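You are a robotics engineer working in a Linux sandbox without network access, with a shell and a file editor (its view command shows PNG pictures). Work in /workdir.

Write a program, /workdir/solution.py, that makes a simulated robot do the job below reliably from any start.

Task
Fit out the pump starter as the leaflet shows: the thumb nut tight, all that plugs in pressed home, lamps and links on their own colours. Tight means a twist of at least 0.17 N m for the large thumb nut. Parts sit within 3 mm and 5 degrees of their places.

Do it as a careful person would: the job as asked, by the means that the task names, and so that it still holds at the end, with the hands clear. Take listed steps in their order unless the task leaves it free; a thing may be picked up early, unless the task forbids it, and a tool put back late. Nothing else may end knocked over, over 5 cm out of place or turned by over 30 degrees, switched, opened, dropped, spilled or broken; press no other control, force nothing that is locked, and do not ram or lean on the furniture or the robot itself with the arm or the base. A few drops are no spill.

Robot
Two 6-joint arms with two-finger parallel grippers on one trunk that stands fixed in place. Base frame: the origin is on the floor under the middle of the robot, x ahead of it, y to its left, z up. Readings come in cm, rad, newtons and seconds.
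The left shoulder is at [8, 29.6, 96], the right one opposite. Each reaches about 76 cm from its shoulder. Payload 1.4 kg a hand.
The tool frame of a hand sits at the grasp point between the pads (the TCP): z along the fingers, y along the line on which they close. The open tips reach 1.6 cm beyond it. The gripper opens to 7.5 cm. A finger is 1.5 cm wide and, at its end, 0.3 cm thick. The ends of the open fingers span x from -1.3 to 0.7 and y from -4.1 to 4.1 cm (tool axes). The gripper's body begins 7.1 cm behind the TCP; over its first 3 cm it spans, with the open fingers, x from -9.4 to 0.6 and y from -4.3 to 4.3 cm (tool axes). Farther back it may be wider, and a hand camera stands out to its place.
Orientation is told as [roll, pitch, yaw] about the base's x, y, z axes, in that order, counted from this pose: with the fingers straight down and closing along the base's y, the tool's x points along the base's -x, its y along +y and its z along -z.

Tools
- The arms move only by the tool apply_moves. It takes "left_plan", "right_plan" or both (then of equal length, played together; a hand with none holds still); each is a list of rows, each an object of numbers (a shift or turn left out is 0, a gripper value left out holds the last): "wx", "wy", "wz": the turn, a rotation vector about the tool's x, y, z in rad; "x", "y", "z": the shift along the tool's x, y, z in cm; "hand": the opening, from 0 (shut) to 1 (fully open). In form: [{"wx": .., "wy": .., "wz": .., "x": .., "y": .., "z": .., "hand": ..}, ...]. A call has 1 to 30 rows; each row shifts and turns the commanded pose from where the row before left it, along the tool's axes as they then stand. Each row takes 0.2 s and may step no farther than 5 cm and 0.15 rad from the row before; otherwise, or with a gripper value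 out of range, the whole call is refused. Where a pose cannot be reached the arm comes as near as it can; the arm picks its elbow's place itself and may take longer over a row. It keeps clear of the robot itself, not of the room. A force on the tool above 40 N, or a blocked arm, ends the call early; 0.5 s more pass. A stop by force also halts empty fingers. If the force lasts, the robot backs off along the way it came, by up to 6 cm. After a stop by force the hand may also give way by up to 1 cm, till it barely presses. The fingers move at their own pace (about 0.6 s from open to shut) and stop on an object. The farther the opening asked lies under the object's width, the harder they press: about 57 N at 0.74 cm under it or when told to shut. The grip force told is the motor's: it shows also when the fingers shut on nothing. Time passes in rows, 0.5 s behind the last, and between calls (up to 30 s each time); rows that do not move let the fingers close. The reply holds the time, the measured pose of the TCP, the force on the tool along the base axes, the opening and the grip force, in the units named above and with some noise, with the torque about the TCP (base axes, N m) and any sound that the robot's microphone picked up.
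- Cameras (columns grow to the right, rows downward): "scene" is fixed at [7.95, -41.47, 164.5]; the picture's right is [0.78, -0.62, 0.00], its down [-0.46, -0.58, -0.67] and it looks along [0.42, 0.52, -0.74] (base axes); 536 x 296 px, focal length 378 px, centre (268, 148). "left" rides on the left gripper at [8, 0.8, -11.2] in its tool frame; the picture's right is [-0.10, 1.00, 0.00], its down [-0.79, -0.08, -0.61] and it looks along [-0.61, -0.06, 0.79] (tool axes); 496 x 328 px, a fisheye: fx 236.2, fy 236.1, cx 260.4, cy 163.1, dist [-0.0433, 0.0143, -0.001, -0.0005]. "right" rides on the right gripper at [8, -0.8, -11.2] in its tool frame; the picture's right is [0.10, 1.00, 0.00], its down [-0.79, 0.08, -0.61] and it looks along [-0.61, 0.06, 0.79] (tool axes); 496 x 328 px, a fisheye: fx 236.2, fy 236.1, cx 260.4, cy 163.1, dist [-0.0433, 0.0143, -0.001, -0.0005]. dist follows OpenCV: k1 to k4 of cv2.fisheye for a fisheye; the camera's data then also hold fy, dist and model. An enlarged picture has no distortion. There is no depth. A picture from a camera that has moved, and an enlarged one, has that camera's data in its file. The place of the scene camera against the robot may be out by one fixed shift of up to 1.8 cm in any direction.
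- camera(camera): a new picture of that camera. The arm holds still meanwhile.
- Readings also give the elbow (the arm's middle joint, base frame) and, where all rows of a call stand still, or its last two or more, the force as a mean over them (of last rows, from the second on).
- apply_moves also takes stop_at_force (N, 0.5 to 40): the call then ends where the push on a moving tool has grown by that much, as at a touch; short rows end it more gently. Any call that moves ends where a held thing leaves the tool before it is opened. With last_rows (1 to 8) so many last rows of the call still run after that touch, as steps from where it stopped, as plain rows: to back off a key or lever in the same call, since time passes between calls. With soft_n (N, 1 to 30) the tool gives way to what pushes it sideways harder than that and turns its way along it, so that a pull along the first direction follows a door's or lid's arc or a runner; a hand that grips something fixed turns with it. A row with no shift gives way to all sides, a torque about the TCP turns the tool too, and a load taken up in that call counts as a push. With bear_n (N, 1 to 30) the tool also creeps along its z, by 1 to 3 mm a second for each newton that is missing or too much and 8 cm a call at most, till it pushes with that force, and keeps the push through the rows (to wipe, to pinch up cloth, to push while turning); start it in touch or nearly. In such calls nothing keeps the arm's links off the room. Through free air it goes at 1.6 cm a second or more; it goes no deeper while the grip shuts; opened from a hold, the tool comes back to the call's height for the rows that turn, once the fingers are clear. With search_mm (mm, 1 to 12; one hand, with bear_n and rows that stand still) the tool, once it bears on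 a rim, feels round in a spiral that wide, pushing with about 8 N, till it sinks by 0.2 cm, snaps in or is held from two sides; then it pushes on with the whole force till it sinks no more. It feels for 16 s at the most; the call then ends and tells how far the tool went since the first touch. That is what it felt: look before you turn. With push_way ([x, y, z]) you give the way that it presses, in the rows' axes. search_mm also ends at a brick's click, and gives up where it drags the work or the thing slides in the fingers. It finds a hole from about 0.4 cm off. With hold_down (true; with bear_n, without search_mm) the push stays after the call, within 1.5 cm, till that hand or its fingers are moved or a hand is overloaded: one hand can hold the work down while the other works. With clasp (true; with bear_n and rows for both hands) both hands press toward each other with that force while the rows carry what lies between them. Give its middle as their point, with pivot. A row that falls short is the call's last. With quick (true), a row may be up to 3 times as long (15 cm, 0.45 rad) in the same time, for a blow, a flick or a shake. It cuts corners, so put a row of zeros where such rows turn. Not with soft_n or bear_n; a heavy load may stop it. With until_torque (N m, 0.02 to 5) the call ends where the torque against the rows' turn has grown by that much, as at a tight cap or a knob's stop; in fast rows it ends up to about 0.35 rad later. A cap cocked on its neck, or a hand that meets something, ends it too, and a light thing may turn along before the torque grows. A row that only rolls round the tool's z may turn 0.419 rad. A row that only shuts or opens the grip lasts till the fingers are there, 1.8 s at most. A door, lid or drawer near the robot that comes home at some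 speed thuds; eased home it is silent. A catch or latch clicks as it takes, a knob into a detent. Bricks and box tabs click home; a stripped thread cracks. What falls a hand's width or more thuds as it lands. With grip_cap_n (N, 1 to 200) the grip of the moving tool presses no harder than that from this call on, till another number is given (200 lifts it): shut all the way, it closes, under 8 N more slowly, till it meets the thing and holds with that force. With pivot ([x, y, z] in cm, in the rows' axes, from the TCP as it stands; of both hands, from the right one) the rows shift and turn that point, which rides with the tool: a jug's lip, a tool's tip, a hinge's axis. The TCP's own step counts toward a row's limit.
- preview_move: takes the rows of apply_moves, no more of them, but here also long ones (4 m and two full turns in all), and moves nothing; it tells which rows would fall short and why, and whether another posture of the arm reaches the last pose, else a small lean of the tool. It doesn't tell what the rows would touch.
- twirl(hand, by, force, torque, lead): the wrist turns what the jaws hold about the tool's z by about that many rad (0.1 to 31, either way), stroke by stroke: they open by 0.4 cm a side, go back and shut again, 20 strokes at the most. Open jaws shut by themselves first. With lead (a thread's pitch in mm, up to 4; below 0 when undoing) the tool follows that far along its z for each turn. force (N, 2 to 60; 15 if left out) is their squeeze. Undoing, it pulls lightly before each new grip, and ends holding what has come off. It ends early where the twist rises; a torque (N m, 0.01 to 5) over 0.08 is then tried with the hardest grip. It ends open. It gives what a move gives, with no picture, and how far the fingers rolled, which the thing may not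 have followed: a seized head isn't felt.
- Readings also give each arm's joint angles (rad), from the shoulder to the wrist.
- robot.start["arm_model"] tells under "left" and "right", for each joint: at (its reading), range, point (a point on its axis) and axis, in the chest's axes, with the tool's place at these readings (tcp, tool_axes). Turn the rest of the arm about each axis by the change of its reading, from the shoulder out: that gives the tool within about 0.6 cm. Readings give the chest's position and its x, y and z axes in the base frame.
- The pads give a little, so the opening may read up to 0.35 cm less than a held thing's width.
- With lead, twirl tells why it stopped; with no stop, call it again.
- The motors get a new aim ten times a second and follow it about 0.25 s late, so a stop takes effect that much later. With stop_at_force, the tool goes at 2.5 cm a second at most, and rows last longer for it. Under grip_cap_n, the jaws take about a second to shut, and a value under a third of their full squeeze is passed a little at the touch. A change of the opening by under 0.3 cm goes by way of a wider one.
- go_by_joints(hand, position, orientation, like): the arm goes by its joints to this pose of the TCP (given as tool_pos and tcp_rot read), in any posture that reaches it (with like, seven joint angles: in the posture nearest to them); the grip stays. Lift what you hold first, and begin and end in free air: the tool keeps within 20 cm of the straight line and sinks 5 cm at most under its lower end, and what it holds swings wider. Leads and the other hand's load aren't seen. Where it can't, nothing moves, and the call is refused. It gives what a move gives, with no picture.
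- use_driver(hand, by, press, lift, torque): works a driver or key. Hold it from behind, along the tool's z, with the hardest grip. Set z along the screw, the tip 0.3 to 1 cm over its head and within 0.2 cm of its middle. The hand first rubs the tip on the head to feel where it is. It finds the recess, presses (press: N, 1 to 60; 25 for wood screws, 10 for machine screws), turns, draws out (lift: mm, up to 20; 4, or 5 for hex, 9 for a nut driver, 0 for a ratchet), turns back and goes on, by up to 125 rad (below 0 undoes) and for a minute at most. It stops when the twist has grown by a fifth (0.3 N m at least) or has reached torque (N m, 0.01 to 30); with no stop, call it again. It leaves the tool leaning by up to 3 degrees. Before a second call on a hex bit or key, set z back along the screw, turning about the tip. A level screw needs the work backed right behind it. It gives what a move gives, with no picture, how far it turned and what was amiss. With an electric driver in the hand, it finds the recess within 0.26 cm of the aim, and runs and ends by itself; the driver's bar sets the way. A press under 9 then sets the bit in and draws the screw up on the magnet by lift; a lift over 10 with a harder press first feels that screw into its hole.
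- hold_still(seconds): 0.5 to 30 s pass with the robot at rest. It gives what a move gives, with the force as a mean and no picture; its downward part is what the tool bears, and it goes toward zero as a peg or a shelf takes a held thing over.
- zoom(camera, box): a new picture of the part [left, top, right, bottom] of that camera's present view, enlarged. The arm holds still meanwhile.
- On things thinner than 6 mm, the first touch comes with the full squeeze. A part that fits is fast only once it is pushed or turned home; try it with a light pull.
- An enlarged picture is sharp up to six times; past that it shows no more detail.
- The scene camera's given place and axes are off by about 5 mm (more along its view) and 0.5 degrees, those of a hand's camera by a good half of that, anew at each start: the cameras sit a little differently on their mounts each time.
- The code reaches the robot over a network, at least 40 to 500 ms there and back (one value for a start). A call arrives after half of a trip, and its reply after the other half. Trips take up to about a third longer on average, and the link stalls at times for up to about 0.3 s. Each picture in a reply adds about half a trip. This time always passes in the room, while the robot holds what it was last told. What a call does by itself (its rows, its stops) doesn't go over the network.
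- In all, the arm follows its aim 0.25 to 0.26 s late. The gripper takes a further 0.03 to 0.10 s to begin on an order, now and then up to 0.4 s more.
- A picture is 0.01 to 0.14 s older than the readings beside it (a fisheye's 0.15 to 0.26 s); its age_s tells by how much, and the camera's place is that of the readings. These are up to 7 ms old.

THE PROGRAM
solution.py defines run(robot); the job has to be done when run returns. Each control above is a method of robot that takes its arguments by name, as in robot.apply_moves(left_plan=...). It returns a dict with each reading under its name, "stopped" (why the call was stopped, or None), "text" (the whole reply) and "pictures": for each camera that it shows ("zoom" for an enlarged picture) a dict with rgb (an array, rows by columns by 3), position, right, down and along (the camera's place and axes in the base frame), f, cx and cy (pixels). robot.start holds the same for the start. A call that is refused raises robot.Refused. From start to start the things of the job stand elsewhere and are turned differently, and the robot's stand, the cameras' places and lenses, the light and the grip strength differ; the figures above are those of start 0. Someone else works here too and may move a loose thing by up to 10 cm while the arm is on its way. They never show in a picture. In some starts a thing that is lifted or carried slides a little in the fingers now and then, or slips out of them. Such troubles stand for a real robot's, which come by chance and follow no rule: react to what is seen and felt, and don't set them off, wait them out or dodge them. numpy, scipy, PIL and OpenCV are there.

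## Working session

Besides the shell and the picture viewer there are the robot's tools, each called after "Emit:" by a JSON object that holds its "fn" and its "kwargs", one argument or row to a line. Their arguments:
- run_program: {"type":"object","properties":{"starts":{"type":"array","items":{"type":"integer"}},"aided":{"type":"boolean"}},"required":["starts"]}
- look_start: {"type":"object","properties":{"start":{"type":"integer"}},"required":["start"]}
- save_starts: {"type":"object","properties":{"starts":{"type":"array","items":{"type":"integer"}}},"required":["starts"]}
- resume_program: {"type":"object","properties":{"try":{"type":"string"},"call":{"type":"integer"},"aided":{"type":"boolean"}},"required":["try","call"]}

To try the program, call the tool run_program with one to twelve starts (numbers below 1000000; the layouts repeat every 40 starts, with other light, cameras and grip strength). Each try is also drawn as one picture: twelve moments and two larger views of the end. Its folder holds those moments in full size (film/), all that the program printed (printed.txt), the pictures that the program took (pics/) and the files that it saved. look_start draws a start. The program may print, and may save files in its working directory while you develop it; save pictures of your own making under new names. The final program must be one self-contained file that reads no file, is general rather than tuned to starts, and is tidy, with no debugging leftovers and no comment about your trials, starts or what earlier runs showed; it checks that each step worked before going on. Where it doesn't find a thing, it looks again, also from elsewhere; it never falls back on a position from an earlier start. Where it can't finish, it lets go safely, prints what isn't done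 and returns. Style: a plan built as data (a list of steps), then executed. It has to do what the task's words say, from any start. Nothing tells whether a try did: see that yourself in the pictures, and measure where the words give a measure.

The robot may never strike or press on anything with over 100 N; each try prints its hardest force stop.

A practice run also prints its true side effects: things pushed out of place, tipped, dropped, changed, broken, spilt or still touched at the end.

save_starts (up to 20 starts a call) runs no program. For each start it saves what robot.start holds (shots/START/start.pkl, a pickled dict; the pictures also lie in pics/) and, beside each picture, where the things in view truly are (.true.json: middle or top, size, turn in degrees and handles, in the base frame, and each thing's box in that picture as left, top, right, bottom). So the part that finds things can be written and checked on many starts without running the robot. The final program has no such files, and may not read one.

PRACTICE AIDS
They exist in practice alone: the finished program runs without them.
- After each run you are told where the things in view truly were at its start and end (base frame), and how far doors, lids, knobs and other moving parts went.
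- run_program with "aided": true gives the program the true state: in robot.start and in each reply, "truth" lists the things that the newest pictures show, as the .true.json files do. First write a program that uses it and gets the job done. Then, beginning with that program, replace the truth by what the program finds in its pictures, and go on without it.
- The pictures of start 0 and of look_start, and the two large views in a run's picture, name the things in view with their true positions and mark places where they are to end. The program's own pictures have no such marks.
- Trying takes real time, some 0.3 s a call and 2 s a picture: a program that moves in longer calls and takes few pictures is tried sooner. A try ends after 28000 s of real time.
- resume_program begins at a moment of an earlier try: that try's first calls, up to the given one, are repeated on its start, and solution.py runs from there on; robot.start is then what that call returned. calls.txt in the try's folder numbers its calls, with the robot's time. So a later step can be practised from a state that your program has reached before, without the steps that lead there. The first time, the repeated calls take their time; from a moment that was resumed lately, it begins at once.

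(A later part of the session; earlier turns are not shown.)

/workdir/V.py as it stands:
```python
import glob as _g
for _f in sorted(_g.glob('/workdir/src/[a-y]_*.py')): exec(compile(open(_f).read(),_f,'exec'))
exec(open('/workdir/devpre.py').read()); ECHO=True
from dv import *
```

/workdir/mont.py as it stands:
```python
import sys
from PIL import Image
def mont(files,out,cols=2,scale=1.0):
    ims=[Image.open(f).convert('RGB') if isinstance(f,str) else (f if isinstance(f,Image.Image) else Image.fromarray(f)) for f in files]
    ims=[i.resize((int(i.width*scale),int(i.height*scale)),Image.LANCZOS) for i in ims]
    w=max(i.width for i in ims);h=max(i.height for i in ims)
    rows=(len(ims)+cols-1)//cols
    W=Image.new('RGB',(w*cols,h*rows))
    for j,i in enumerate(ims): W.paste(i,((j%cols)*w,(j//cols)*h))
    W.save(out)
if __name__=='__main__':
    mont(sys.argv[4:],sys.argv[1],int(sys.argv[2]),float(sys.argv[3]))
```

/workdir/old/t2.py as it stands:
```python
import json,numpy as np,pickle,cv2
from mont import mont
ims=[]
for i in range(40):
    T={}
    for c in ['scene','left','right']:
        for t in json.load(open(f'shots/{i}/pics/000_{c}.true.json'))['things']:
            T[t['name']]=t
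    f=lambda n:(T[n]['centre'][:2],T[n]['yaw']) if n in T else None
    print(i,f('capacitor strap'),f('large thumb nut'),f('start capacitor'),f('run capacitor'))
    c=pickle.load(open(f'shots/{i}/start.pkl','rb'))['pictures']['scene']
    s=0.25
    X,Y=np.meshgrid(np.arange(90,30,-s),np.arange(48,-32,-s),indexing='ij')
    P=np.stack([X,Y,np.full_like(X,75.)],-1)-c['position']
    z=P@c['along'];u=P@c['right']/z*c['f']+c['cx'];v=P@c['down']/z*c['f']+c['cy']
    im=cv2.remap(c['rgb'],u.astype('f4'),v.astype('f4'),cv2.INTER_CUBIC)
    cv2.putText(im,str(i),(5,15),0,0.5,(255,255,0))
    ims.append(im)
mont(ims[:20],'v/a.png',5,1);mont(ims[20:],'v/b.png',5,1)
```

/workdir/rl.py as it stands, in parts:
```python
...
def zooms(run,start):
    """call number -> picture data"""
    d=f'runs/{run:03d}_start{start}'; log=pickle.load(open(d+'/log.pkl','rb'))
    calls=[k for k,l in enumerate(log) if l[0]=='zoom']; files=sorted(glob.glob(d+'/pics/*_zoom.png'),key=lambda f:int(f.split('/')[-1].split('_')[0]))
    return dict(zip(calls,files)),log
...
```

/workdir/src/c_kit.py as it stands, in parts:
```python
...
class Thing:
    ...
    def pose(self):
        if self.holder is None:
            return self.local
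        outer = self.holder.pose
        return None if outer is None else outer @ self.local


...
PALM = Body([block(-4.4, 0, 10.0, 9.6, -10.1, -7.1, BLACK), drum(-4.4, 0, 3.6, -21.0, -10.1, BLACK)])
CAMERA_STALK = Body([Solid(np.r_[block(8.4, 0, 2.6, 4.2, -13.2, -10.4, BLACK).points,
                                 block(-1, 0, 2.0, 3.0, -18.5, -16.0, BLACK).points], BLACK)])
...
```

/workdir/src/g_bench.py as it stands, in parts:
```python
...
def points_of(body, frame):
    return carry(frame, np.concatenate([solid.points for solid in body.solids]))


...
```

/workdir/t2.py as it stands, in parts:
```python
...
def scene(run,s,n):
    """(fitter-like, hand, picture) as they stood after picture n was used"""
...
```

Emit:
{"fn": "run_program", "kwargs": {
  "starts": [80,82,85,47,49,50,51,52]
}}

```text
start 80: the program ran to its end; ended at 285 s after 198 calls; force stops 0; side effects: none; picture: runs/023_start80/film.png
truly, at the start (base frame, cm): start capacitor middle [71.5, 37.8, 77.6], turned -73.0 degrees; run capacitor middle [67.0, 30.7, 77.6], turned -89.0 degrees; capacitor strap middle [65.2, -18.4, 76.0], turned -92.0 degrees; fuse carrier middle [55.1, 30.7, 76.5], turned -71.0 degrees; plug-in relay middle [47.7, 28.2, 76.7], turned -71.0 degrees; fuse carrier middle [56.9, 25.3, 76.5], turned -71.0 degrees; plug-in relay middle [49.5, 22.9, 76.7], turned -71.0 degrees; red pilot lamp middle [47.6, -13.3, 76.3], turned -119.0 degrees; red link plug middle [40.2, -14.4, 76.2], turned -119.0 degrees; yellow pilot lamp middle [45.5, -17.1, 76.3], turned -119.0 degrees; yellow link plug middle [44.6, -6.3, 76.2], turned -119.0 degrees; green pilot lamp middle [49.7, -9.4, 76.3], turned -119.0 degrees; blue link plug middle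 [42.4, -10.4, 76.2], turned -119.0 degrees; large thumb nut middle [63.4, -10.1, 74.7], turned -114.0 degrees; brown mailer left front ear middle [41.8, -39.5, 74.1], turned to -0.0 degrees (shut 90.0, open 0.0); brown mailer front wall middle [41.7, -51.0, 74.1], turned to 0.0 degrees (shut 90.0, open 0.0)
truly, at the end (base frame, cm): start capacitor middle [65.1, 15.8, 78.8], turned -142.0 degrees; run capacitor middle [65.1, 9.4, 78.8], turned -129.0 degrees; capacitor strap middle [42.2, 4.0, 75.1], turned 1.0 degrees; fuse carrier middle [55.1, 30.7, 76.5], turned -71.0 degrees; plug-in relay middle [47.7, 28.2, 76.7], turned -71.0 degrees; fuse carrier middle [56.9, 25.3, 76.5], turned -71.0 degrees; plug-in relay middle [49.5, 22.9, 76.7], turned -71.0 degrees; red pilot lamp middle [47.6, -13.3, 76.3], turned -119.0 degrees; red link plug middle [40.2, -14.4, 76.2], turned -119.0 degrees; yellow pilot lamp middle [45.5, -17.1, 76.3], turned -119.0 degrees; yellow link plug middle [44.6, -6.3, 76.2], turned -119.0 degrees; green pilot lamp middle [49.7, -9.4, 76.3], turned -119.0 degrees; blue link plug middle [42.4, -10.4, 76.2], turned -119.0 degrees; large thumb nut middle [63.4, -10.1, 74.7], turned -114.0 degrees; lamp block middle [45.0, -11.8, 74.7], turned -119.0 degrees; fuse block middle [52.5, 26.8, 74.7], turned -71.0 degrees
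truly, parts that move: brown mailer left front ear turns from 90 (shut) to 0 (open) degrees: -0 at the start, -0 to -0 on the way, -0 at the end; brown mailer front wall turns from 90 (shut) to 0 (open) degrees: 0 at the start, 0 to 0 on the way, 0 at the end; brown mailer left inner wall turns from 90 (shut) to 0 (open) degrees: 0 at the start, 0 to 0 on the way, 0 at the end
strap: it has slipped from its hold
ules/imgproc/src/imgwarp.cpp:1703: error: (-215:Assertion failed) !_map1.empty() in function 'remap'

start 82: the program ran to its end; ended at 1668 s after 1165 calls; force stops 0; side effects: none; picture: runs/023_start82/film.png
truly, at the start (base frame, cm): start capacitor middle [58.1, 38.5, 77.6], turned -73.0 degrees; run capacitor middle [65.7, 31.8, 77.6], turned -104.0 degrees; capacitor strap middle [66.7, -9.9, 76.0], turned -115.0 degrees; fuse carrier middle [50.7, 29.8, 76.5], turned -55.0 degrees; plug-in relay middle [44.3, 25.4, 76.7], turned -55.0 degrees; fuse carrier middle [53.9, 25.2, 76.5], turned -55.0 degrees; plug-in relay middle [47.5, 20.8, 76.7], turned -55.0 degrees; red pilot lamp middle [52.7, -15.4, 76.3], turned -86.0 degrees; red link plug middle [47.1, -20.4, 76.2], turned -86.0 degrees; yellow pilot lamp middle [53.1, -19.8, 76.3], turned -86.0 degrees; yellow link plug middle [46.4, -11.3, 76.2], turned -86.0 degrees; green pilot lamp middle [52.4, -11.0, 76.3], turned -86.0 degrees; blue link plug middle [46.8, -15.9, 76.2], turned -86.0 degrees; large thumb nut middle [59.3, -8.6, 74.7], turned -105.0 degrees; fuse block middle [49.4, 25.5, 74.7], turned -55.0 degrees; lamp block middle [49.8, -15.6, 74.7], turned -86.0 degrees
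truly, at the end (base frame, cm): start capacitor middle [65.1, 15.8, 78.8], turned -141.0 degrees; run capacitor middle [65.1, 9.4, 78.8], turned -148.0 degrees; capacitor strap middle [65.1, 12.6, 82.1], turned -88.0 degrees; fuse carrier middle [64.3, -0.6, 77.5], turned -90.0 degrees; plug-in relay middle [58.9, 16.4, 77.7], turned -90.0 degrees; fuse carrier middle [64.3, 3.8, 77.5], turned -90.0 degrees; plug-in relay middle [58.9, 11.2, 77.7], turned -90.0 degrees; red pilot lamp middle [58.3, 6.4, 77.3], turned -50.0 degrees; red link plug middle [54.6, 14.2, 77.2], turned -90.0 degrees; yellow pilot lamp middle [58.3, 2.5, 77.3], turned -50.0 degrees; yellow link plug middle [54.6, 9.0, 77.2], turned -90.0 degrees; green pilot lamp middle [58.3, -1.4, 77.3], turned -80.0 degrees; blue link plug middle [54.6, 3.8, 77.2], turned -90.0 degrees; large thumb nut middle [65.1, 12.6, 83.1], turned -85.0 degrees; brown mailer left front ear middle [41.8, -39.5, 74.1], turned to -0.0 degrees (shut 90.0, open 0.0); fuse block middle [49.4, 25.7, 74.7], turned -53.0 degrees
truly, parts that move: brown mailer left front ear turns from 90 (shut) to 0 (open) degrees: -0 at the start, -0 to -0 on the way, -0 at the end; brown mailer left inner wall turns from 90 (shut) to 0 (open) degrees: 0 at the start, 0 to 0 on the way, 0 at the end

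start 85: the program ran to its end; ended at 1623 s after 1114 calls; force stops 0; side effects: none; picture: runs/023_start85/film.png
truly, at the start (base frame, cm): start capacitor middle [63.1, 36.0, 77.6], turned -94.0 degrees; run capacitor middle [65.1, 25.6, 77.6], turned -96.0 degrees; capacitor strap middle [67.4, -13.7, 76.0], turned -98.0 degrees; fuse carrier middle [52.1, 34.3, 76.5], turned -63.0 degrees; plug-in relay middle [45.1, 30.7, 76.7], turned -63.0 degrees; fuse carrier middle [54.6, 29.3, 76.5], turned -63.0 degrees; plug-in relay middle [47.7, 25.7, 76.7], turned -63.0 degrees; red pilot lamp middle [47.2, -9.3, 76.3], turned -80.0 degrees; red link plug middle [42.1, -14.9, 76.2], turned -80.0 degrees; yellow pilot lamp middle [48.0, -13.6, 76.3], turned -80.0 degrees; yellow link plug middle [40.5, -5.8, 76.2], turned -80.0 degrees; green pilot lamp middle [46.4, -5.0, 76.3], turned -80.0 degrees; blue link plug middle [41.3, -10.4, 76.2], turned -80.0 degrees; large thumb nut middle [55.1, -14.0, 74.7], turned -91.0 degrees; brown mailer left front ear middle [41.8, -39.5, 74.1], turned to -0.0 degrees (shut 90.0, open 0.0); brown mailer front wall middle [41.7, -51.0, 74.1], turned to 0.0 degrees (shut 90.0, open 0.0)
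truly, at the end (base frame, cm): start capacitor middle [65.1, 15.8, 78.8], turned -151.0 degrees; run capacitor middle [65.1, 9.4, 78.8], turned 166.0 degrees; capacitor strap middle [65.1, 12.6, 82.1], turned -89.0 degrees; fuse carrier middle [64.3, -0.6, 77.5], turned -90.0 degrees; plug-in relay middle [58.9, 16.4, 77.7], turned -90.0 degrees; fuse carrier middle [64.2, 3.8, 77.5], turned -90.0 degrees; plug-in relay middle [58.8, 11.2, 77.8], turned -90.0 degrees; red pilot lamp middle [58.3, 6.4, 77.3], turned -50.0 degrees; red link plug middle [54.6, 14.2, 77.2], turned -90.0 degrees; yellow pilot lamp middle [58.3, 2.5, 77.3], turned -50.0 degrees; yellow link plug middle [54.6, 8.9, 77.2], turned -90.0 degrees; green pilot lamp middle [58.4, -1.5, 77.4], turned -68.0 degrees; blue link plug middle [54.6, 3.8, 77.2], turned -90.0 degrees; large thumb nut middle [65.1, 12.6, 83.1], turned -42.0 degrees; brown mailer left front ear middle [41.8, -39.5, 74.1], turned to -0.0 degrees (shut 90.0, open 0.0); brown mailer left inner wall middle [50.5, -31.6, 74.1], turned to 0.0 degrees (shut 90.0, open 0.0)
truly, parts that move: brown mailer left front ear turns from 90 (shut) to 0 (open) degrees: -0 at the start, -0 to -0 on the way, -0 at the end; brown mailer front wall turns from 90 (shut) to 0 (open) degrees: 0 at the start, 0 to 0 on the way, 0 at the end; brown mailer left inner wall turns from 90 (shut) to 0 (open) degrees: 0 at the start, 0 to 0 on the way, 0 at the end

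start 47: the program ran to its end; ended at 364 s after 245 calls; force stops 0; side effects: none; picture: runs/023_start47/film.png
truly, at the start (base frame, cm): start capacitor middle [64.1, 33.6, 77.6], turned -103.0 degrees; run capacitor middle [62.0, 22.5, 77.6], turned -64.0 degrees; fuse carrier middle [52.1, 28.7, 76.5], turned -117.0 degrees; plug-in relay middle [45.1, 32.2, 76.7], turned -117.0 degrees; fuse carrier middle [49.6, 23.7, 76.5], turned -117.0 degrees; plug-in relay middle [42.6, 27.2, 76.7], turned -117.0 degrees; red pilot lamp middle [51.7, -15.4, 76.3], turned -95.0 degrees; red link plug middle [45.3, -19.5, 76.2], turned -95.0 degrees; yellow pilot lamp middle [51.3, -19.8, 76.3], turned -95.0 degrees; yellow link plug middle [46.1, -10.4, 76.2], turned -95.0 degrees; green pilot lamp middle [52.0, -11.1, 76.3], turned -95.0 degrees; blue link plug middle [45.7, -14.9, 76.2], turned -95.0 degrees; brown mailer left front ear middle [41.8, -39.5, 74.1], turned to -0.0 degrees (shut 90.0, open 0.0); brown mailer front wall middle [41.7, -51.0, 74.1], turned to 0.0 degrees (shut 90.0, open 0.0); brown mailer left outer wall middle [50.5, -38.5, 74.1], turned to -0.0 degrees (shut 90.0, open 0.0); brown mailer left wall top middle [50.5, -35.0, 74.1], turned to 0.0 degrees (shut 90.0, open 0.0)
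truly, at the end (base frame, cm): start capacitor middle [65.1, 15.8, 78.8], turned -161.0 degrees; run capacitor middle [65.1, 9.4, 78.8], turned -157.0 degrees; capacitor strap middle [64.0, -17.1, 75.1], turned -162.0 degrees; fuse carrier middle [52.1, 28.7, 76.5], turned -117.0 degrees; plug-in relay middle [45.1, 32.2, 76.7], turned -117.0 degrees; fuse carrier middle [49.6, 23.7, 76.5], turned -117.0 degrees; plug-in relay middle [42.6, 27.2, 76.7], turned -117.0 degrees; red pilot lamp middle [51.7, -15.4, 76.3], turned -95.0 degrees; red link plug middle [45.3, -19.5, 76.2], turned -95.0 degrees; yellow pilot lamp middle [51.3, -19.8, 76.3], turned -95.0 degrees; yellow link plug middle [46.1, -10.4, 76.2], turned -95.0 degrees; green pilot lamp middle [52.0, -11.1, 76.3], turned -95.0 degrees; blue link plug middle [45.7, -14.9, 76.2], turned -95.0 degrees; large thumb nut middle [66.8, -6.7, 74.7], turned -70.0 degrees; brown mailer left front ear middle [41.8, -39.5, 74.1], turned to -0.0 degrees (shut 90.0, open 0.0); brown mailer left inner wall middle [50.5, -31.6, 74.1], turned to 0.0 degrees (shut 90.0, open 0.0)
truly, parts that move: brown mailer left front ear turns from 90 (shut) to 0 (open) degrees: -0 at the start, -0 to -0 on the way, -0 at the end; brown mailer front wall turns from 90 (shut) to 0 (open) degrees: 0 at the start, 0 to 0 on the way, 0 at the end; brown mailer left outer wall turns from 90 (shut) to 0 (open) degrees: -0 at the start, -0 to -0 on the way, -0 at the end; brown mailer left wall top turns from 90 (shut) to 0 (open) degrees: 0 at the start, 0 to 0 on the way, 0 at the end; brown mailer left inner wall turns from 90 (shut) to 0 (open) degrees: 0 at the start, 0 to 0 on the way, 0 at the end
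strap: the fingers did not close on it
strap: the fingers do not get round it
strap: the fingers did not close on it
strap: no grasp leads to its place
strap: no grasp leads to its place
strap: no grasp leads to its place
strap: no grasp leads to its place
strap: no grasp leads to its place
Giving up (the strap could not be fitted). Not done: strap, thumb nut, first fuse carrier, second fuse carrier, first relay, second relay, green lamp, yellow lamp, red lamp, blue link, yellow link, red link

start 49: the program ran to its end; ended at 1603 s after 1156 calls; force stops 0; side effects: none; picture: runs/023_start49/film.png
truly, at the start (base frame, cm): start capacitor middle [64.8, 36.2, 77.6], turned -55.0 degrees; run capacitor middle [67.8, 29.5, 77.6], turned -110.0 degrees; capacitor strap middle [66.9, -15.4, 76.0], turned -125.0 degrees; fuse carrier middle [51.3, 29.5, 76.5], turned -62.0 degrees; plug-in relay middle [44.4, 25.8, 76.7], turned -62.0 degrees; fuse carrier middle [53.9, 24.5, 76.5], turned -62.0 degrees; plug-in relay middle [47.0, 20.9, 76.7], turned -62.0 degrees; red pilot lamp middle [44.8, -14.8, 76.3], turned -93.0 degrees; red link plug middle [38.5, -19.0, 76.2], turned -93.0 degrees; yellow pilot lamp middle [44.5, -19.2, 76.3], turned -93.0 degrees; yellow link plug middle [39.0, -9.9, 76.2], turned -93.0 degrees; green pilot lamp middle [45.0, -10.4, 76.3], turned -93.0 degrees; blue link plug middle [38.8, -14.5, 76.2], turned -93.0 degrees; large thumb nut middle [55.1, -12.2, 74.7], turned -121.0 degrees; lamp block middle [41.8, -14.6, 74.7], turned -93.0 degrees; fuse block middle [49.4, 25.3, 74.7], turned -62.0 degrees
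truly, at the end (base frame, cm): start capacitor middle [65.0, 15.8, 78.8], turned -112.0 degrees; run capacitor middle [65.1, 9.4, 78.8], turned -132.0 degrees; capacitor strap middle [65.1, 12.6, 82.1], turned -88.0 degrees; fuse carrier middle [64.2, -0.6, 77.6], turned -90.0 degrees; plug-in relay middle [58.9, 16.4, 77.7], turned -90.0 degrees; fuse carrier middle [64.3, 3.8, 77.5], turned -90.0 degrees; plug-in relay middle [58.8, 11.2, 77.8], turned -90.0 degrees; red pilot lamp middle [58.3, 6.4, 77.3], turned -58.0 degrees; red link plug middle [54.6, 14.2, 77.2], turned -90.0 degrees; yellow pilot lamp middle [58.3, 2.5, 77.3], turned -139.0 degrees; yellow link plug middle [54.6, 9.0, 77.2], turned -90.0 degrees; green pilot lamp middle [58.3, -1.4, 77.3], turned -133.0 degrees; blue link plug middle [54.6, 3.8, 77.2], turned -90.0 degrees; large thumb nut middle [65.1, 12.6, 83.1], turned -94.0 degrees; brown mailer left front ear middle [41.8, -39.5, 74.1], turned to -0.0 degrees (shut 90.0, open 0.0); fuse block middle [49.5, 25.4, 74.7], turned -63.0 degrees
truly, parts that move: brown mailer left front ear turns from 90 (shut) to 0 (open) degrees: -0 at the start, -0 to -0 on the way, -0 at the end; brown mailer left inner wall turns from 90 (shut) to 0 (open) degrees: 0 at the start, 0 to 0 on the way, 0 at the end
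strap: the fingers do not get round it

start 50: the program ran to its end; ended at 2087 s after 1526 calls; force stops 0; side effects: none; picture: runs/023_start50/film.png
truly, at the start (base frame, cm): start capacitor middle [64.7, 37.8, 77.6], turned -88.0 degrees; run capacitor middle [65.7, 31.9, 77.6], turned -104.0 degrees; capacitor strap middle [66.8, -16.9, 76.0], turned -101.0 degrees; fuse carrier middle [55.7, 32.0, 76.5], turned -109.0 degrees; plug-in relay middle [48.3, 34.6, 76.7], turned -109.0 degrees; fuse carrier middle [53.9, 26.8, 76.5], turned -109.0 degrees; plug-in relay middle [46.5, 29.3, 76.7], turned -109.0 degrees; red pilot lamp middle [47.9, -14.9, 76.3], turned -113.0 degrees; red link plug middle [40.6, -16.7, 76.2], turned -113.0 degrees; yellow pilot lamp middle [46.2, -18.9, 76.3], turned -113.0 degrees; yellow link plug middle [44.2, -8.3, 76.2], turned -113.0 degrees; green pilot lamp middle [49.7, -10.8, 76.3], turned -113.0 degrees; blue link plug middle [42.4, -12.5, 76.2], turned -113.0 degrees; large thumb nut middle [58.3, -9.8, 74.7], turned -83.0 degrees; brown mailer left front ear middle [41.8, -39.5, 74.1], turned to -0.0 degrees (shut 90.0, open 0.0); brown mailer front wall middle [41.7, -51.0, 74.1], turned to 0.0 degrees (shut 90.0, open 0.0)
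truly, at the end (base frame, cm): start capacitor middle [65.1, 15.8, 78.8], turned -108.0 degrees; run capacitor middle [65.1, 9.4, 78.8], turned 143.0 degrees; capacitor strap middle [65.1, 12.6, 82.1], turned -89.0 degrees; fuse carrier middle [64.3, -0.6, 77.5], turned -90.0 degrees; plug-in relay middle [58.9, 16.4, 77.7], turned -90.0 degrees; fuse carrier middle [64.2, 3.8, 77.5], turned -90.0 degrees; plug-in relay middle [58.8, 11.2, 77.8], turned -90.0 degrees; red pilot lamp middle [58.3, 6.4, 77.3], turned -81.0 degrees; red link plug middle [54.6, 14.3, 77.2], turned -90.0 degrees; yellow pilot lamp middle [58.3, 2.6, 77.3], turned -140.0 degrees; yellow link plug middle [54.6, 9.0, 77.2], turned -90.0 degrees; green pilot lamp middle [58.4, -1.4, 77.3], turned -79.0 degrees; blue link plug middle [54.6, 3.8, 77.2], turned -90.0 degrees; large thumb nut middle [65.1, 12.6, 83.1], turned -60.0 degrees; brown mailer left front ear middle [41.8, -39.5, 74.1], turned to -0.0 degrees (shut 90.0, open 0.0); fuse block middle [51.5, 30.6, 74.7], turned -109.0 degrees
truly, parts that move: brown mailer left front ear turns from 90 (shut) to 0 (open) degrees: -0 at the start, -0 to -0 on the way, -0 at the end; brown mailer front wall turns from 90 (shut) to 0 (open) degrees: 0 at the start, 0 to 0 on the way, 0 at the end; brown mailer left inner wall turns from 90 (shut) to 0 (open) degrees: 0 at the start, 0 to 0 on the way, 0 at the end
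start capacitor: it does not go into its place

start 51: the program ran to its end; ended at 496 s after 378 calls; force stops 1, the hardest at 40 N; side effects: none; picture: runs/023_start51/film.png
truly, at the start (base frame, cm): start capacitor middle [75.8, 34.4, 77.6], turned -54.0 degrees; run capacitor middle [69.1, 24.8, 77.6], turned -85.0 degrees; capacitor strap middle [67.9, -13.7, 76.0], turned -90.0 degrees; fuse carrier middle [54.5, 37.9, 76.5], turned -93.0 degrees; plug-in relay middle [46.7, 38.3, 76.7], turned -93.0 degrees; fuse carrier middle [54.2, 32.3, 76.5], turned -93.0 degrees; plug-in relay middle [46.4, 32.7, 76.7], turned -93.0 degrees; red pilot lamp middle [47.0, -16.5, 76.3], turned -76.0 degrees; red link plug middle [42.3, -22.4, 76.2], turned -76.0 degrees; yellow pilot lamp middle [48.1, -20.8, 76.3], turned -76.0 degrees; yellow link plug middle [40.1, -13.5, 76.2], turned -76.0 degrees; green pilot lamp middle [46.0, -12.3, 76.3], turned -76.0 degrees; blue link plug middle [41.2, -17.9, 76.2], turned -76.0 degrees; large thumb nut middle [55.4, -16.1, 74.7], turned -67.0 degrees; lamp block middle [44.1, -17.2, 74.7], turned -76.0 degrees; fuse block middle [50.8, 35.3, 74.7], turned -93.0 degrees
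truly, at the end (base frame, cm): start capacitor middle [65.1, 15.8, 78.8], turned -104.0 degrees; run capacitor middle [65.1, 9.4, 78.8], turned -150.0 degrees; capacitor strap middle [47.8, 1.9, 74.3], turned -79.0 degrees; fuse carrier middle [54.5, 37.9, 76.5], turned -93.0 degrees; plug-in relay middle [46.7, 38.3, 76.7], turned -93.0 degrees; fuse carrier middle [54.2, 32.3, 76.5], turned -93.0 degrees; plug-in relay middle [46.4, 32.7, 76.7], turned -93.0 degrees; red pilot lamp middle [47.0, -16.5, 76.3], turned -76.0 degrees; red link plug middle [42.3, -22.4, 76.2], turned -76.0 degrees; yellow pilot lamp middle [48.1, -20.8, 76.3], turned -76.0 degrees; yellow link plug middle [40.1, -13.5, 76.2], turned -76.0 degrees; green pilot lamp middle [46.0, -12.3, 76.3], turned -76.0 degrees; blue link plug middle [41.2, -17.9, 76.2], turned -76.0 degrees; large thumb nut middle [55.4, -16.1, 74.7], turned -67.0 degrees; lamp block middle [44.1, -17.2, 74.7], turned -76.0 degrees; strap rest middle [67.9, -13.7, 74.8], turned -90.0 degrees
truly, parts that move: brown mailer left front ear turns from 90 (shut) to 0 (open) degrees: -0 at the start, -0 to -0 on the way, -0 at the end
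strap: it has slipped from its hold
ules/imgproc/src/imgwarp.cpp:1703: error: (-215:Assertion failed) !_map1.empty() in function 'remap'

start 52: the program ran to its end; ended at 1987 s after 1359 calls; force stops 0; side effects: none; picture: runs/023_start52/film.png
truly, at the start (base frame, cm): start capacitor middle [63.0, 34.2, 77.6], turned -64.0 degrees; run capacitor middle [70.4, 20.8, 77.6], turned -103.0 degrees; capacitor strap middle [67.2, -18.0, 76.0], turned -104.0 degrees; fuse carrier middle [51.1, 28.4, 76.5], turned -120.0 degrees; plug-in relay middle [44.4, 32.3, 76.7], turned -120.0 degrees; fuse carrier middle [48.3, 23.6, 76.5], turned -120.0 degrees; plug-in relay middle [41.5, 27.5, 76.7], turned -120.0 degrees; red pilot lamp middle [51.6, -17.8, 76.3], turned -82.0 degrees; red link plug middle [46.2, -23.2, 76.2], turned -82.0 degrees; yellow pilot lamp middle [52.2, -22.1, 76.3], turned -82.0 degrees; yellow link plug middle [45.0, -14.0, 76.2], turned -82.0 degrees; green pilot lamp middle [50.9, -13.4, 76.3], turned -82.0 degrees; blue link plug middle [45.6, -18.6, 76.2], turned -82.0 degrees; large thumb nut middle [60.5, -13.4, 74.7], turned -96.0 degrees; brown mailer left front ear middle [41.8, -39.5, 74.1], turned to -0.0 degrees (shut 90.0, open 0.0); fuse block middle [46.6, 27.8, 74.7], turned -120.0 degrees
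truly, at the end (base frame, cm): start capacitor middle [65.0, 15.8, 78.8], turned -111.0 degrees; run capacitor middle [65.1, 9.4, 78.8], turned -164.0 degrees; capacitor strap middle [65.1, 12.6, 82.1], turned -88.0 degrees; fuse carrier middle [64.3, -0.6, 77.5], turned -90.0 degrees; plug-in relay middle [58.9, 16.4, 77.7], turned -90.0 degrees; fuse carrier middle [64.3, 3.8, 77.5], turned -90.0 degrees; plug-in relay middle [58.9, 11.2, 77.7], turned -90.0 degrees; red pilot lamp middle [58.3, 6.4, 77.3], turned -49.0 degrees; red link plug middle [54.6, 14.2, 77.2], turned -90.0 degrees; yellow pilot lamp middle [58.3, 2.5, 77.3], turned -90.0 degrees; yellow link plug middle [54.6, 9.0, 77.2], turned -90.0 degrees; green pilot lamp middle [58.3, -1.4, 77.3], turned -90.0 degrees; blue link plug middle [54.7, 3.8, 77.2], turned -90.0 degrees; large thumb nut middle [65.1, 12.6, 83.1], turned -64.0 degrees; brown mailer left front ear middle [41.8, -39.5, 74.1], turned to -0.0 degrees (shut 90.0, open 0.0); fuse block middle [46.8, 27.9, 74.7], turned -120.0 degrees
truly, parts that move: brown mailer left front ear turns from 90 (shut) to 0 (open) degrees: -0 at the start, -0 to -0 on the way, -0 at the end; brown mailer left inner wall turns from 90 (shut) to 0 (open) degrees: 0 at the start, 0 to 0 on the way, 0 at the end
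```

```bash
cd /workdir; sort -k2 -n /tmp/mem.txt | tail -1; pkill -f "seq 1 400"; for s in 80 51; do echo == $s; awk '/taking strap/{f=1} f' runs/023_start$s/lines.txt | grep -v "^\[.*\] \(path\|track\|SAID ..stopped\)" | sed -E 's/ +/ /g; s/\[ /[/g; s/ \]/]/g; s/ [0-9]+s\]/]/; s/([^0-9])0\./\1\./g; s/np.float64//g' | cut -c1-150 | grep -v "^ " | head -70; done
```

```text
00:36:53 2731 5.75 2.42 1.13 10/167 7777
== 80
[139] taking strap 11.584 right 14 1.0 [65.074 -19.216 76.8 -1.608 1.817 .303]
[144] measure strap .88 84 False [.208 .264 .05 -.001 -.001 -.004]
[144] taking strap 11.435 right 14 1.0 [65.016 -18.864 76.97 2.099 2.022 .446]
[148] measure strap .94 79 False [.031 -.006 .009 -.001 -.001 -.003]
[152] measure strap .92 166 False [-.154 -.265 -.013 .007 -.001 .007]
[157] measure strap .93 162 False [-.038 -.005 -.004 .006 -.002 -.001]
[159] settled [-.088 -.051 -.024 .001 .003 -.003]
[160] closed 2.11 2.273 57.0 [.266 .047 .1 .001 -.012 -.001]
[163] lifted [-.258 -.036 1.953 -.002 .009 -.]
[165] grip strap .95 245 [-.259 -.103 .211 -.004 .001 .003]
[165] CHECK held 165
[165] placing 4 7.921 14
[168] grip strap .89 103 [-. . .002 .001 . .]
[181] grip strap .89 239 [-.002 -. .007 .003 -.001 -.]
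[181] lined up [.058 .029 .392 -.002 .004 .]
[187] lowered [.852 .43 .9 .014 -.031 -.001]
[187] TROUBLE strap it has slipped from its hold
[187] CHECK trouble 187
[198] Traceback (most recent call last):
cv2.error: OpenCV(4.12.0) /io/opencv/modules/imgproc/src/imgwarp.cpp:1703: error: (-215:Assertion failed) !_map1.empty() in function 'remap'


== 51
[149] taking strap 13.987 right 13 1.0 [66.87 -14.976 76.863 -.941 2.107 .439]
[154] measure strap .92 92 False [.031 .014 .039 .001 -.004 .002]
[154] taking strap 13.695 right 13 1.0 [67.023 -15.093 76.76 -1.096 1.955 .57]
[159] measure strap .94 80 False [-.031 -.004 .009 -. -.003 -.005]
[164] measure strap .99 71 False [-.014 -.015 .01 -. -.002 .002]
[169] settled [.059 -.041 .043 .001 -.003 .001]
[170] closed 2.08 2.2 59.9 [.022 .02 .019 .002 -.001 -.]
[176] lifted [.116 -.022 3.108 . -.009 -.002]
[178] grip strap .99 97 [-.156 -.059 .28 .019 .006 -.029]
[178] CHECK held 178
[178] placing 9 8.564 13
[181] grip strap .91 39 [-.003 . -.001 -. -.001 .001]
[187] grip strap .95 93 [-.015 -. .031 -.001 -. .003]
[199] lined up [.109 .067 .332 -.001 -.003 .]
[206] lowered [-.001 .096 -.075 -.001 .002 .001]
[207] press 2 [.061 .098 -.017 . -.001 -.003] [5.3 1.6 .6] [-.02, .03, .03]
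[212] CHECK laid 212
[212] taking strap 5.201 left 13 1.0 [54.577 7.148 77.186 1.903 1.674 -.012]
[217] measure strap .98 85 False [.082 .234 -.006 -.004 -.001 -.018]
[217] taking strap 5.57 left 13 1.0 [54.668 7.39 77.186 1.919 1.656 -.019]
[222] measure strap .87 148 False [.004 .066 .015 .002 -.003 -.]
[228] measure strap .8 143 False [-.038 .032 .009 .001 -.002 .005]
[233] settled [.089 -.024 .071 . . -.]
[234] closed 2.05 2.247 59.8 [-.296 .056 -.163 -.001 .014 -.002]
[239] lifted [.476 -.166 3.369 -.007 -.024 .004]
[241] grip strap .93 235 [-.22 .089 -.261 .087 -.013 -.042]
[241] CHECK held 241
[241] placing 0 2.075 13
[244] grip strap .77 86 [.002 -.001 -.005 .002 -.001 -.001]
[257] grip strap .87 221 [.01 -.003 -.007 .009 .001 -.003]
[263] lined up [.08 -.119 2.2 -.005 -.006 .]
[271] lowered [.083 -.074 2.063 -.001 .014 .005]
[272] press 1.5 [.1 .007 2.158 -.003 .01 .006] [-4.3 1.5 13.1] [-.02, .15, -.05]
[273] press 3 [.089 .059 2.095 -. .011 .003] [-9.9 1.8 12.7] [-.01, .14, .03]
[274] press 5 [.049 .03 2.056 -. .011 .003] [-5.8 1.6 16.4] [-.04, .13, -.06]
[275] press 7.5 [-.014 .091 1.961 .001 .017 .003] [-9.8 1.9 16.7] [-.06, .03, -.03]
[278] grip strap .78 86 [.002 -. .002 .001 -. -.]
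[278] at [.155 -.03 2.262 -.001 .017 .002] False
[299] grip strap .78 196 [-.026 -.001 .08 .006 -.004 -.002]
[306] lined up [.065 -.005 2.168 -.003 -.006 .005]
[314] lowered [.082 .105 2.031 .002 .002 .007]
[315] press 1.5 [.049 .006 2.13 .003 .001 .005] [-8.3 1.6 14.] [-.04, .16, -.03]
[316] press 3 [-.018 -.011 2.062 .003 -.002 .003] [-11.7 2.5 13.5] [-.02, .11, -.05]
[317] press 5 [-.054 .023 1.993 .004 -.004 .004] [-13. 3.2 15.7] [-.05, .09, -.05]
[318] press 7.5 [-.075 .133 1.92 .004 -. .003] [-14.3 3.2 19.3] [-.01, .1, .01]
[321] grip strap .81 88 [-. -.001 .003 .001 -. -.]
[321] at [.151 -.134 2.197 .004 -.009 .002] False
[338] grip strap .85 215 [-.018 -.03 .05 .073 -.002 -.031]
[344] lined up [.126 -.118 2.154 -.003 -.005 -.002]
[352] lowered [.125 -.075 1.998 .003 -.003 -.001]
[353] press 1.5 [.103 -.081 2.124 .003 -.011 -.001] [-6.6 1.4 14.6] [-.04, .21, -.04]
[354] press 3 [.073 -.049 2.062 .005 -.01 -.003] [-8.3 1.6 13.8] [-.05, .11, -.06]
[355] press 5 [.022 -.056 2.01 .007 -.008 -.002] [-7.2 .9 16.1] [-.05, .19, -.06]
[356] press 7.5 [-.057 -.032 1.917 .009 -.006 -.001] [-9.7 2.4 16.8] [-.05, .07, .0]
[359] grip strap .79 87 [.007 -. .003 .002 . -.001]
[359] at [.044 -.054 2.217 .011 -.017 -.005] False
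[368] STOPPED stopped in row 1 (left hand): the force on the tool passed its limit at 40 N (the readings are from after the stop); the commanded pose 
[368] TROUBLE strap it has slipped from its hold
[368] CHECK trouble 368
[378] Traceback (most recent call last):
cv2.error: OpenCV(4.12.0) /io/opencv/modules/imgproc/src/imgwarp.cpp:1703: error: (-215:Assertion failed) !_map1.empty() in function 'remap'
```

```bash
cd /workdir && grep -A22 Traceback runs/023_start80/lines.txt | grep -v "\^\^\|~~" | cut -c1-130 | tail -14; ls runs/023_start80 | grep "fit_01[5-9]" | tr '\n' ' '; python mont.py v/a.png 3 0.85 runs/023_start80/fit_0157_strap.jpg runs/023_start80/fit_0165_grip.jpg runs/023_start80/fit_0181_grip.jpg runs/023_start51/fit_0241_grip.jpg runs/023_start51/fit_0257_grip.jpg runs/023_start51/fit_0278_grip.jpg
```

```text
  File "solution.py", line 2136, in run
    fitter.carry_out(to_do[0])
  File "solution.py", line 2101, in carry_out
    self.recover(part, keep=attempt % 3 > 0)
  File "solution.py", line 2093, in recover
    self.review(hand, hand.look_at(np.r_[hand.pose[:2, 3], self.level], 14.0))
  File "solution.py", line 1229, in review
    (self.search_astray if thing.astray else self.search)(hand, picture, thing)
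  File "solution.py", line 1273, in search_astray
    found = search_ground(picture, hand.camera, part.body, lying_poses(part, int(12 + 4 * radius_of(part.body))),
                          lambda places: tops[cells_of(places)], covered(picture, alike + hand.gripper_view(), 0.15),
                          covered(picture, others, 0.15), 6)
  File "solution.py", line 771, in search_ground
    contrast -= colour_along(picture, outer, shades, blur) * sample(clear, outer)
fit_0152_strap.jpg fit_0152_strap_rest.jpg fit_0157_strap.jpg fit_0157_strap_rest.jpg fit_0165_grip.jpg fit_0168_board.jpg fit_0168_grip.jpg fit_0180_board.jpg fit_0181_grip.jpg fit_0198_board.jpg fit_0198_fuse_block.jpg 
```

View /workdir/v/a.png

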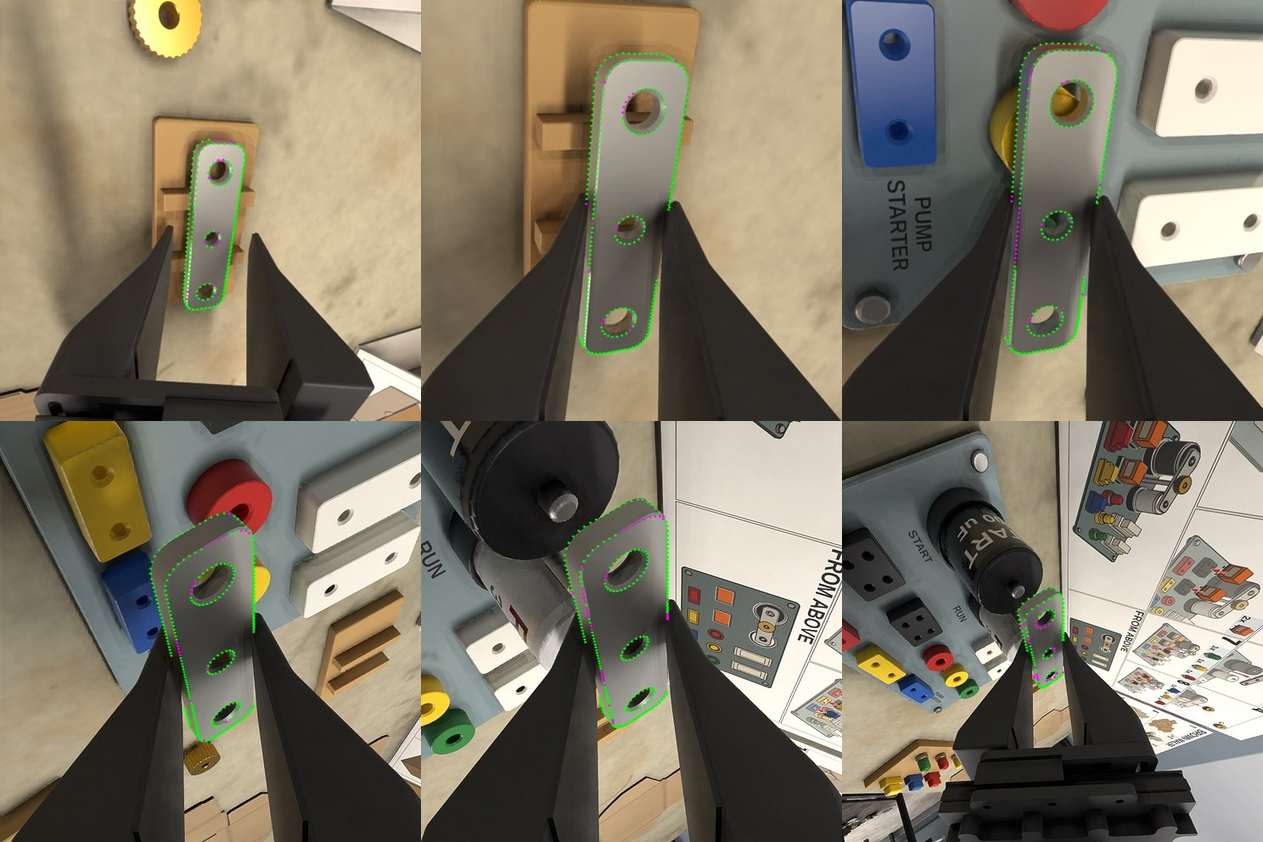

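```bash
cd /workdir && ls runs/023_start51/film; cat rl.py t2.py | head -70
```

```text
00_0s.png
01_45s.png
02_76s.png
03_92s.png
04_115s.png
05_144s.png
06_180s.png
07_229s.png
08_284s.png
09_334s.png
10_412s.png
11_496s.png
from V import *
def zooms(run,start):
    """call number -> picture data"""
    d=f'runs/{run:03d}_start{start}'; log=pickle.load(open(d+'/log.pkl','rb'))
    calls=[k for k,l in enumerate(log) if l[0]=='zoom']; files=sorted(glob.glob(d+'/pics/*_zoom.png'),key=lambda f:int(f.split('/')[-1].split('_')[0]))
    return dict(zip(calls,files)),log
class Fake: pass
def state(run,start,n):
    import glob
    p=f'runs/{run:03d}_start{start}/state_{n:04d}.pkl'; r=Fake(); st=pickle.load(open(p,'rb'))
    f=restore(r,p); return f
from rl import *
import re
def cases(run,starts,pat):
    for s in starts:
        for l in open(f'runs/{run:03d}_start{s}/lines.txt'):
            m=re.match(r'\[(\d+) \d+s\] '+pat,l)
            if m: yield s,int(m[1]),l
def pic_at(run,s,n,h):
    z,log=zooms(run,s); d=dict(log[n][2]['pictures']['zoom']); d['rgb']=np.ascontiguousarray(cv2.imread(z[n])[...,::-1]); return Picture(d,h.gain)
def crop(pc,im,T,body,size=220,m=1.0):
    px=pc.pixels(carry(T,np.concatenate([s.points for s in body.solids]))); c=(px.min(0)+px.max(0))/2; r=np.ptp(px,axis=0).max()/2*1.25*m
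    return cv2.warpAffine(im,np.array([[size/2/r,0,size/2-c[0]*size/2/r],[0,size/2/r,size/2-c[1]*size/2/r]]),(size,size),flags=cv2.INTER_CUBIC)
def sheet(ims,cols,path='v/a.png'):
    ims=ims+[0*ims[0]]*(-len(ims)%cols); cv2.imwrite(path,np.vstack([np.hstack(ims[k:k+cols]) for k in range(0,len(ims),cols)])[...,::-1])
if __name__=='__main__':
  ims=[]
  for name in ('start','run'):
    for s,n,l in cases(20,(40,41,42,43,45,46,48),f'confirm {name} cap'):
        f=state(20,s,n); h=f.hands['left']; p=f.things[name+' capacitor']; pc=pic_at(20,s,n,h); T=inv(h.camera)@p.pose
        ims.append(crop(pc,overlay(pc,[(p.body,T)],f.surroundings(h,p)) if s in(45,43) else pc.rgb,T,p.body,300)); print(s,l.strip()[:90])
  sheet(ims,4)

class HS:
    def __init__(s,d): s.__dict__.update(d); s.camera=s.pose@s.mount
    gripper_view=Hand.gripper_view
_cache={}
def scene(run,s,n):
    """(fitter-like, hand, picture) as they stood after picture n was used"""
    if (run,s) not in _cache: _cache[run,s]=(pickle.load(open(f'runs/{run:03d}_start{s}/snaps.pkl','rb')),*zooms(run,s))
    S,z,log=_cache[run,s]; k=n
    while k not in S: k+=1
    st=S[k]; f=Fitter.__new__(Fitter); f.things=make_kit(); f.board=f.things['board']; f.hands={k:HS(d) for k,d in st['hands'].items()}
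    for k,(h,l,db,home) in st['things'].items():
        t=f.things[k]; t.holder=None if h is None else f.hands.get(h) or f.things[h]; t.local=l; t.doubt=db; t.home=home
    h=f.hands[log[n][1]['camera']]; d=dict(log[n][2]['pictures']['zoom']); d['rgb']=np.ascontiguousarray(cv2.imread(z[n])[...,::-1])
    return f,h,Picture(d,h.gain)
```

```bash
cd /workdir && python mont.py v/a.png 2 1 runs/023_start51/film/09_334s.png runs/023_start51/film/10_412s.png && python - <<'EOF'
from t2 import *
import V
for run,s,n in ((23,51,278),(23,80,181)):
    f,h,pc=scene(run,s,n); p=f.things['strap']
    print(h.pose.round(2), h.width); print('in strap frame\n',inv(p.local).round(2))
    for nm,B in (('palm',PALM),('stalk',CAMERA_STALK)):
        P=points_of(B,h.pose); print(nm,'max x',P[P[:,0].argmax()].round(1),'min z',P[P[:,2].argmin()].round(1),'max y',P[P[:,1].argmax()].round(1))
    log=zooms(run,s)[1]
    print(log[n-2][2]['text'][:600])
EOF
```

```text
[[ 0.23  0.86  0.45 65.34]
 [ 0.91 -0.02 -0.42 12.91]
 [-0.36  0.5  -0.79 84.49]
 [ 0.    0.    0.    1.  ]] 2.03
in strap frame
 [[ 0.21  0.85  0.47 -0.33]
 [ 0.91 -0.   -0.41  0.47]
 [-0.35  0.52 -0.78  0.83]
 [ 0.    0.    0.    1.  ]]
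palm max x [66.4 16.4 92.3] min z [58.1 16.5 87.4] max y [ 55.7  21.  101.3]
stalk max x [64.7 26.  90.3] min z [61.1 26.1 88.2] max y [59.8 27.3 90.4]
clock: 389.6
left_tool_pos: [65.28, 13.0, 84.57]
left_tcp_rot: [0.555, -0.344, -1.812]
left_force: [-8.2, 2.2, 10.0]
left_torque: [0.01, 0.07, 0.0]
left_width: 2.02
left_grip_force: 60.2
left_joint angles: [0.274, 0.99, 0.0, 1.021, 0.541, 1.297, -1.356]
left_elbow: [29.14, 23.71, 110.67]
right_tool_pos: [27.92, -30.65, 101.4]
right_tcp_rot: [-0.014, -0.235, 0.093]
right_force: [0.9, 0.5, 0.0]
right_torque: [0.01, -0.03, 0.02]
right_width: 3.3
right_grip_force: 0.0
right_joint angles: [-0.017, -0.241, 0.0, 1.887, 1.262, 1.559, -0.108]
right_elbow: [1.53, -29.75, 121.77]
left joints allow a turn
[[-0.02  0.94  0.34 58.39]
 [ 1.   -0.    0.08  0.8 ]
 [ 0.08  0.34 -0.94 78.36]
 [ 0.    0.    0.    1.  ]] 2.11
in strap frame
 [[-0.03  0.94  0.34 -0.43]
 [ 1.   -0.    0.09  0.1 ]
 [ 0.08  0.34 -0.94  1.53]
 [ 0.    0.    0.    1.  ]]
palm max x [60.7 -9.2 85.9] min z [51.7 -9.1 82.7] max y [51.5  0.8 83.5]
stalk max x [56.7  7.  89.4] min z [52.8  7.  88. ] max y [52.7  9.6 88.2]
clock: 263.5
left_tool_pos: [26.91, 29.63, 100.84]
left_tcp_rot: [-0.026, -0.22, 0.007]
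left_force: [1.3, 0.2, 0.6]
left_mean force: [0.27, -0.05, -0.02]
left_torque: [-0.02, -0.05, 0.0]
left_width: 5.07
left_grip_force: 0.0
left_joint angles: [-0.003, -0.267, 0.0, 1.927, 1.262, 1.545, 0.003]
left_elbow: [0.8, 29.92, 121.4]
right_tool_pos: [57.64, 1.34, 79.09]
right_tcp_rot: [0.378, 0.1, -1.49]
right_force: [1.5, 1.6, -0.4]
right_mean force: [2.11, 1.07, -1.39]
right_torque: [-0.01, -0.01, 0.04]
right_width: 2.11
right_grip_force: 56.8
right_joint angles: [0.497, 1.089, 0.0, 1.018, 0.648, 1.63
```

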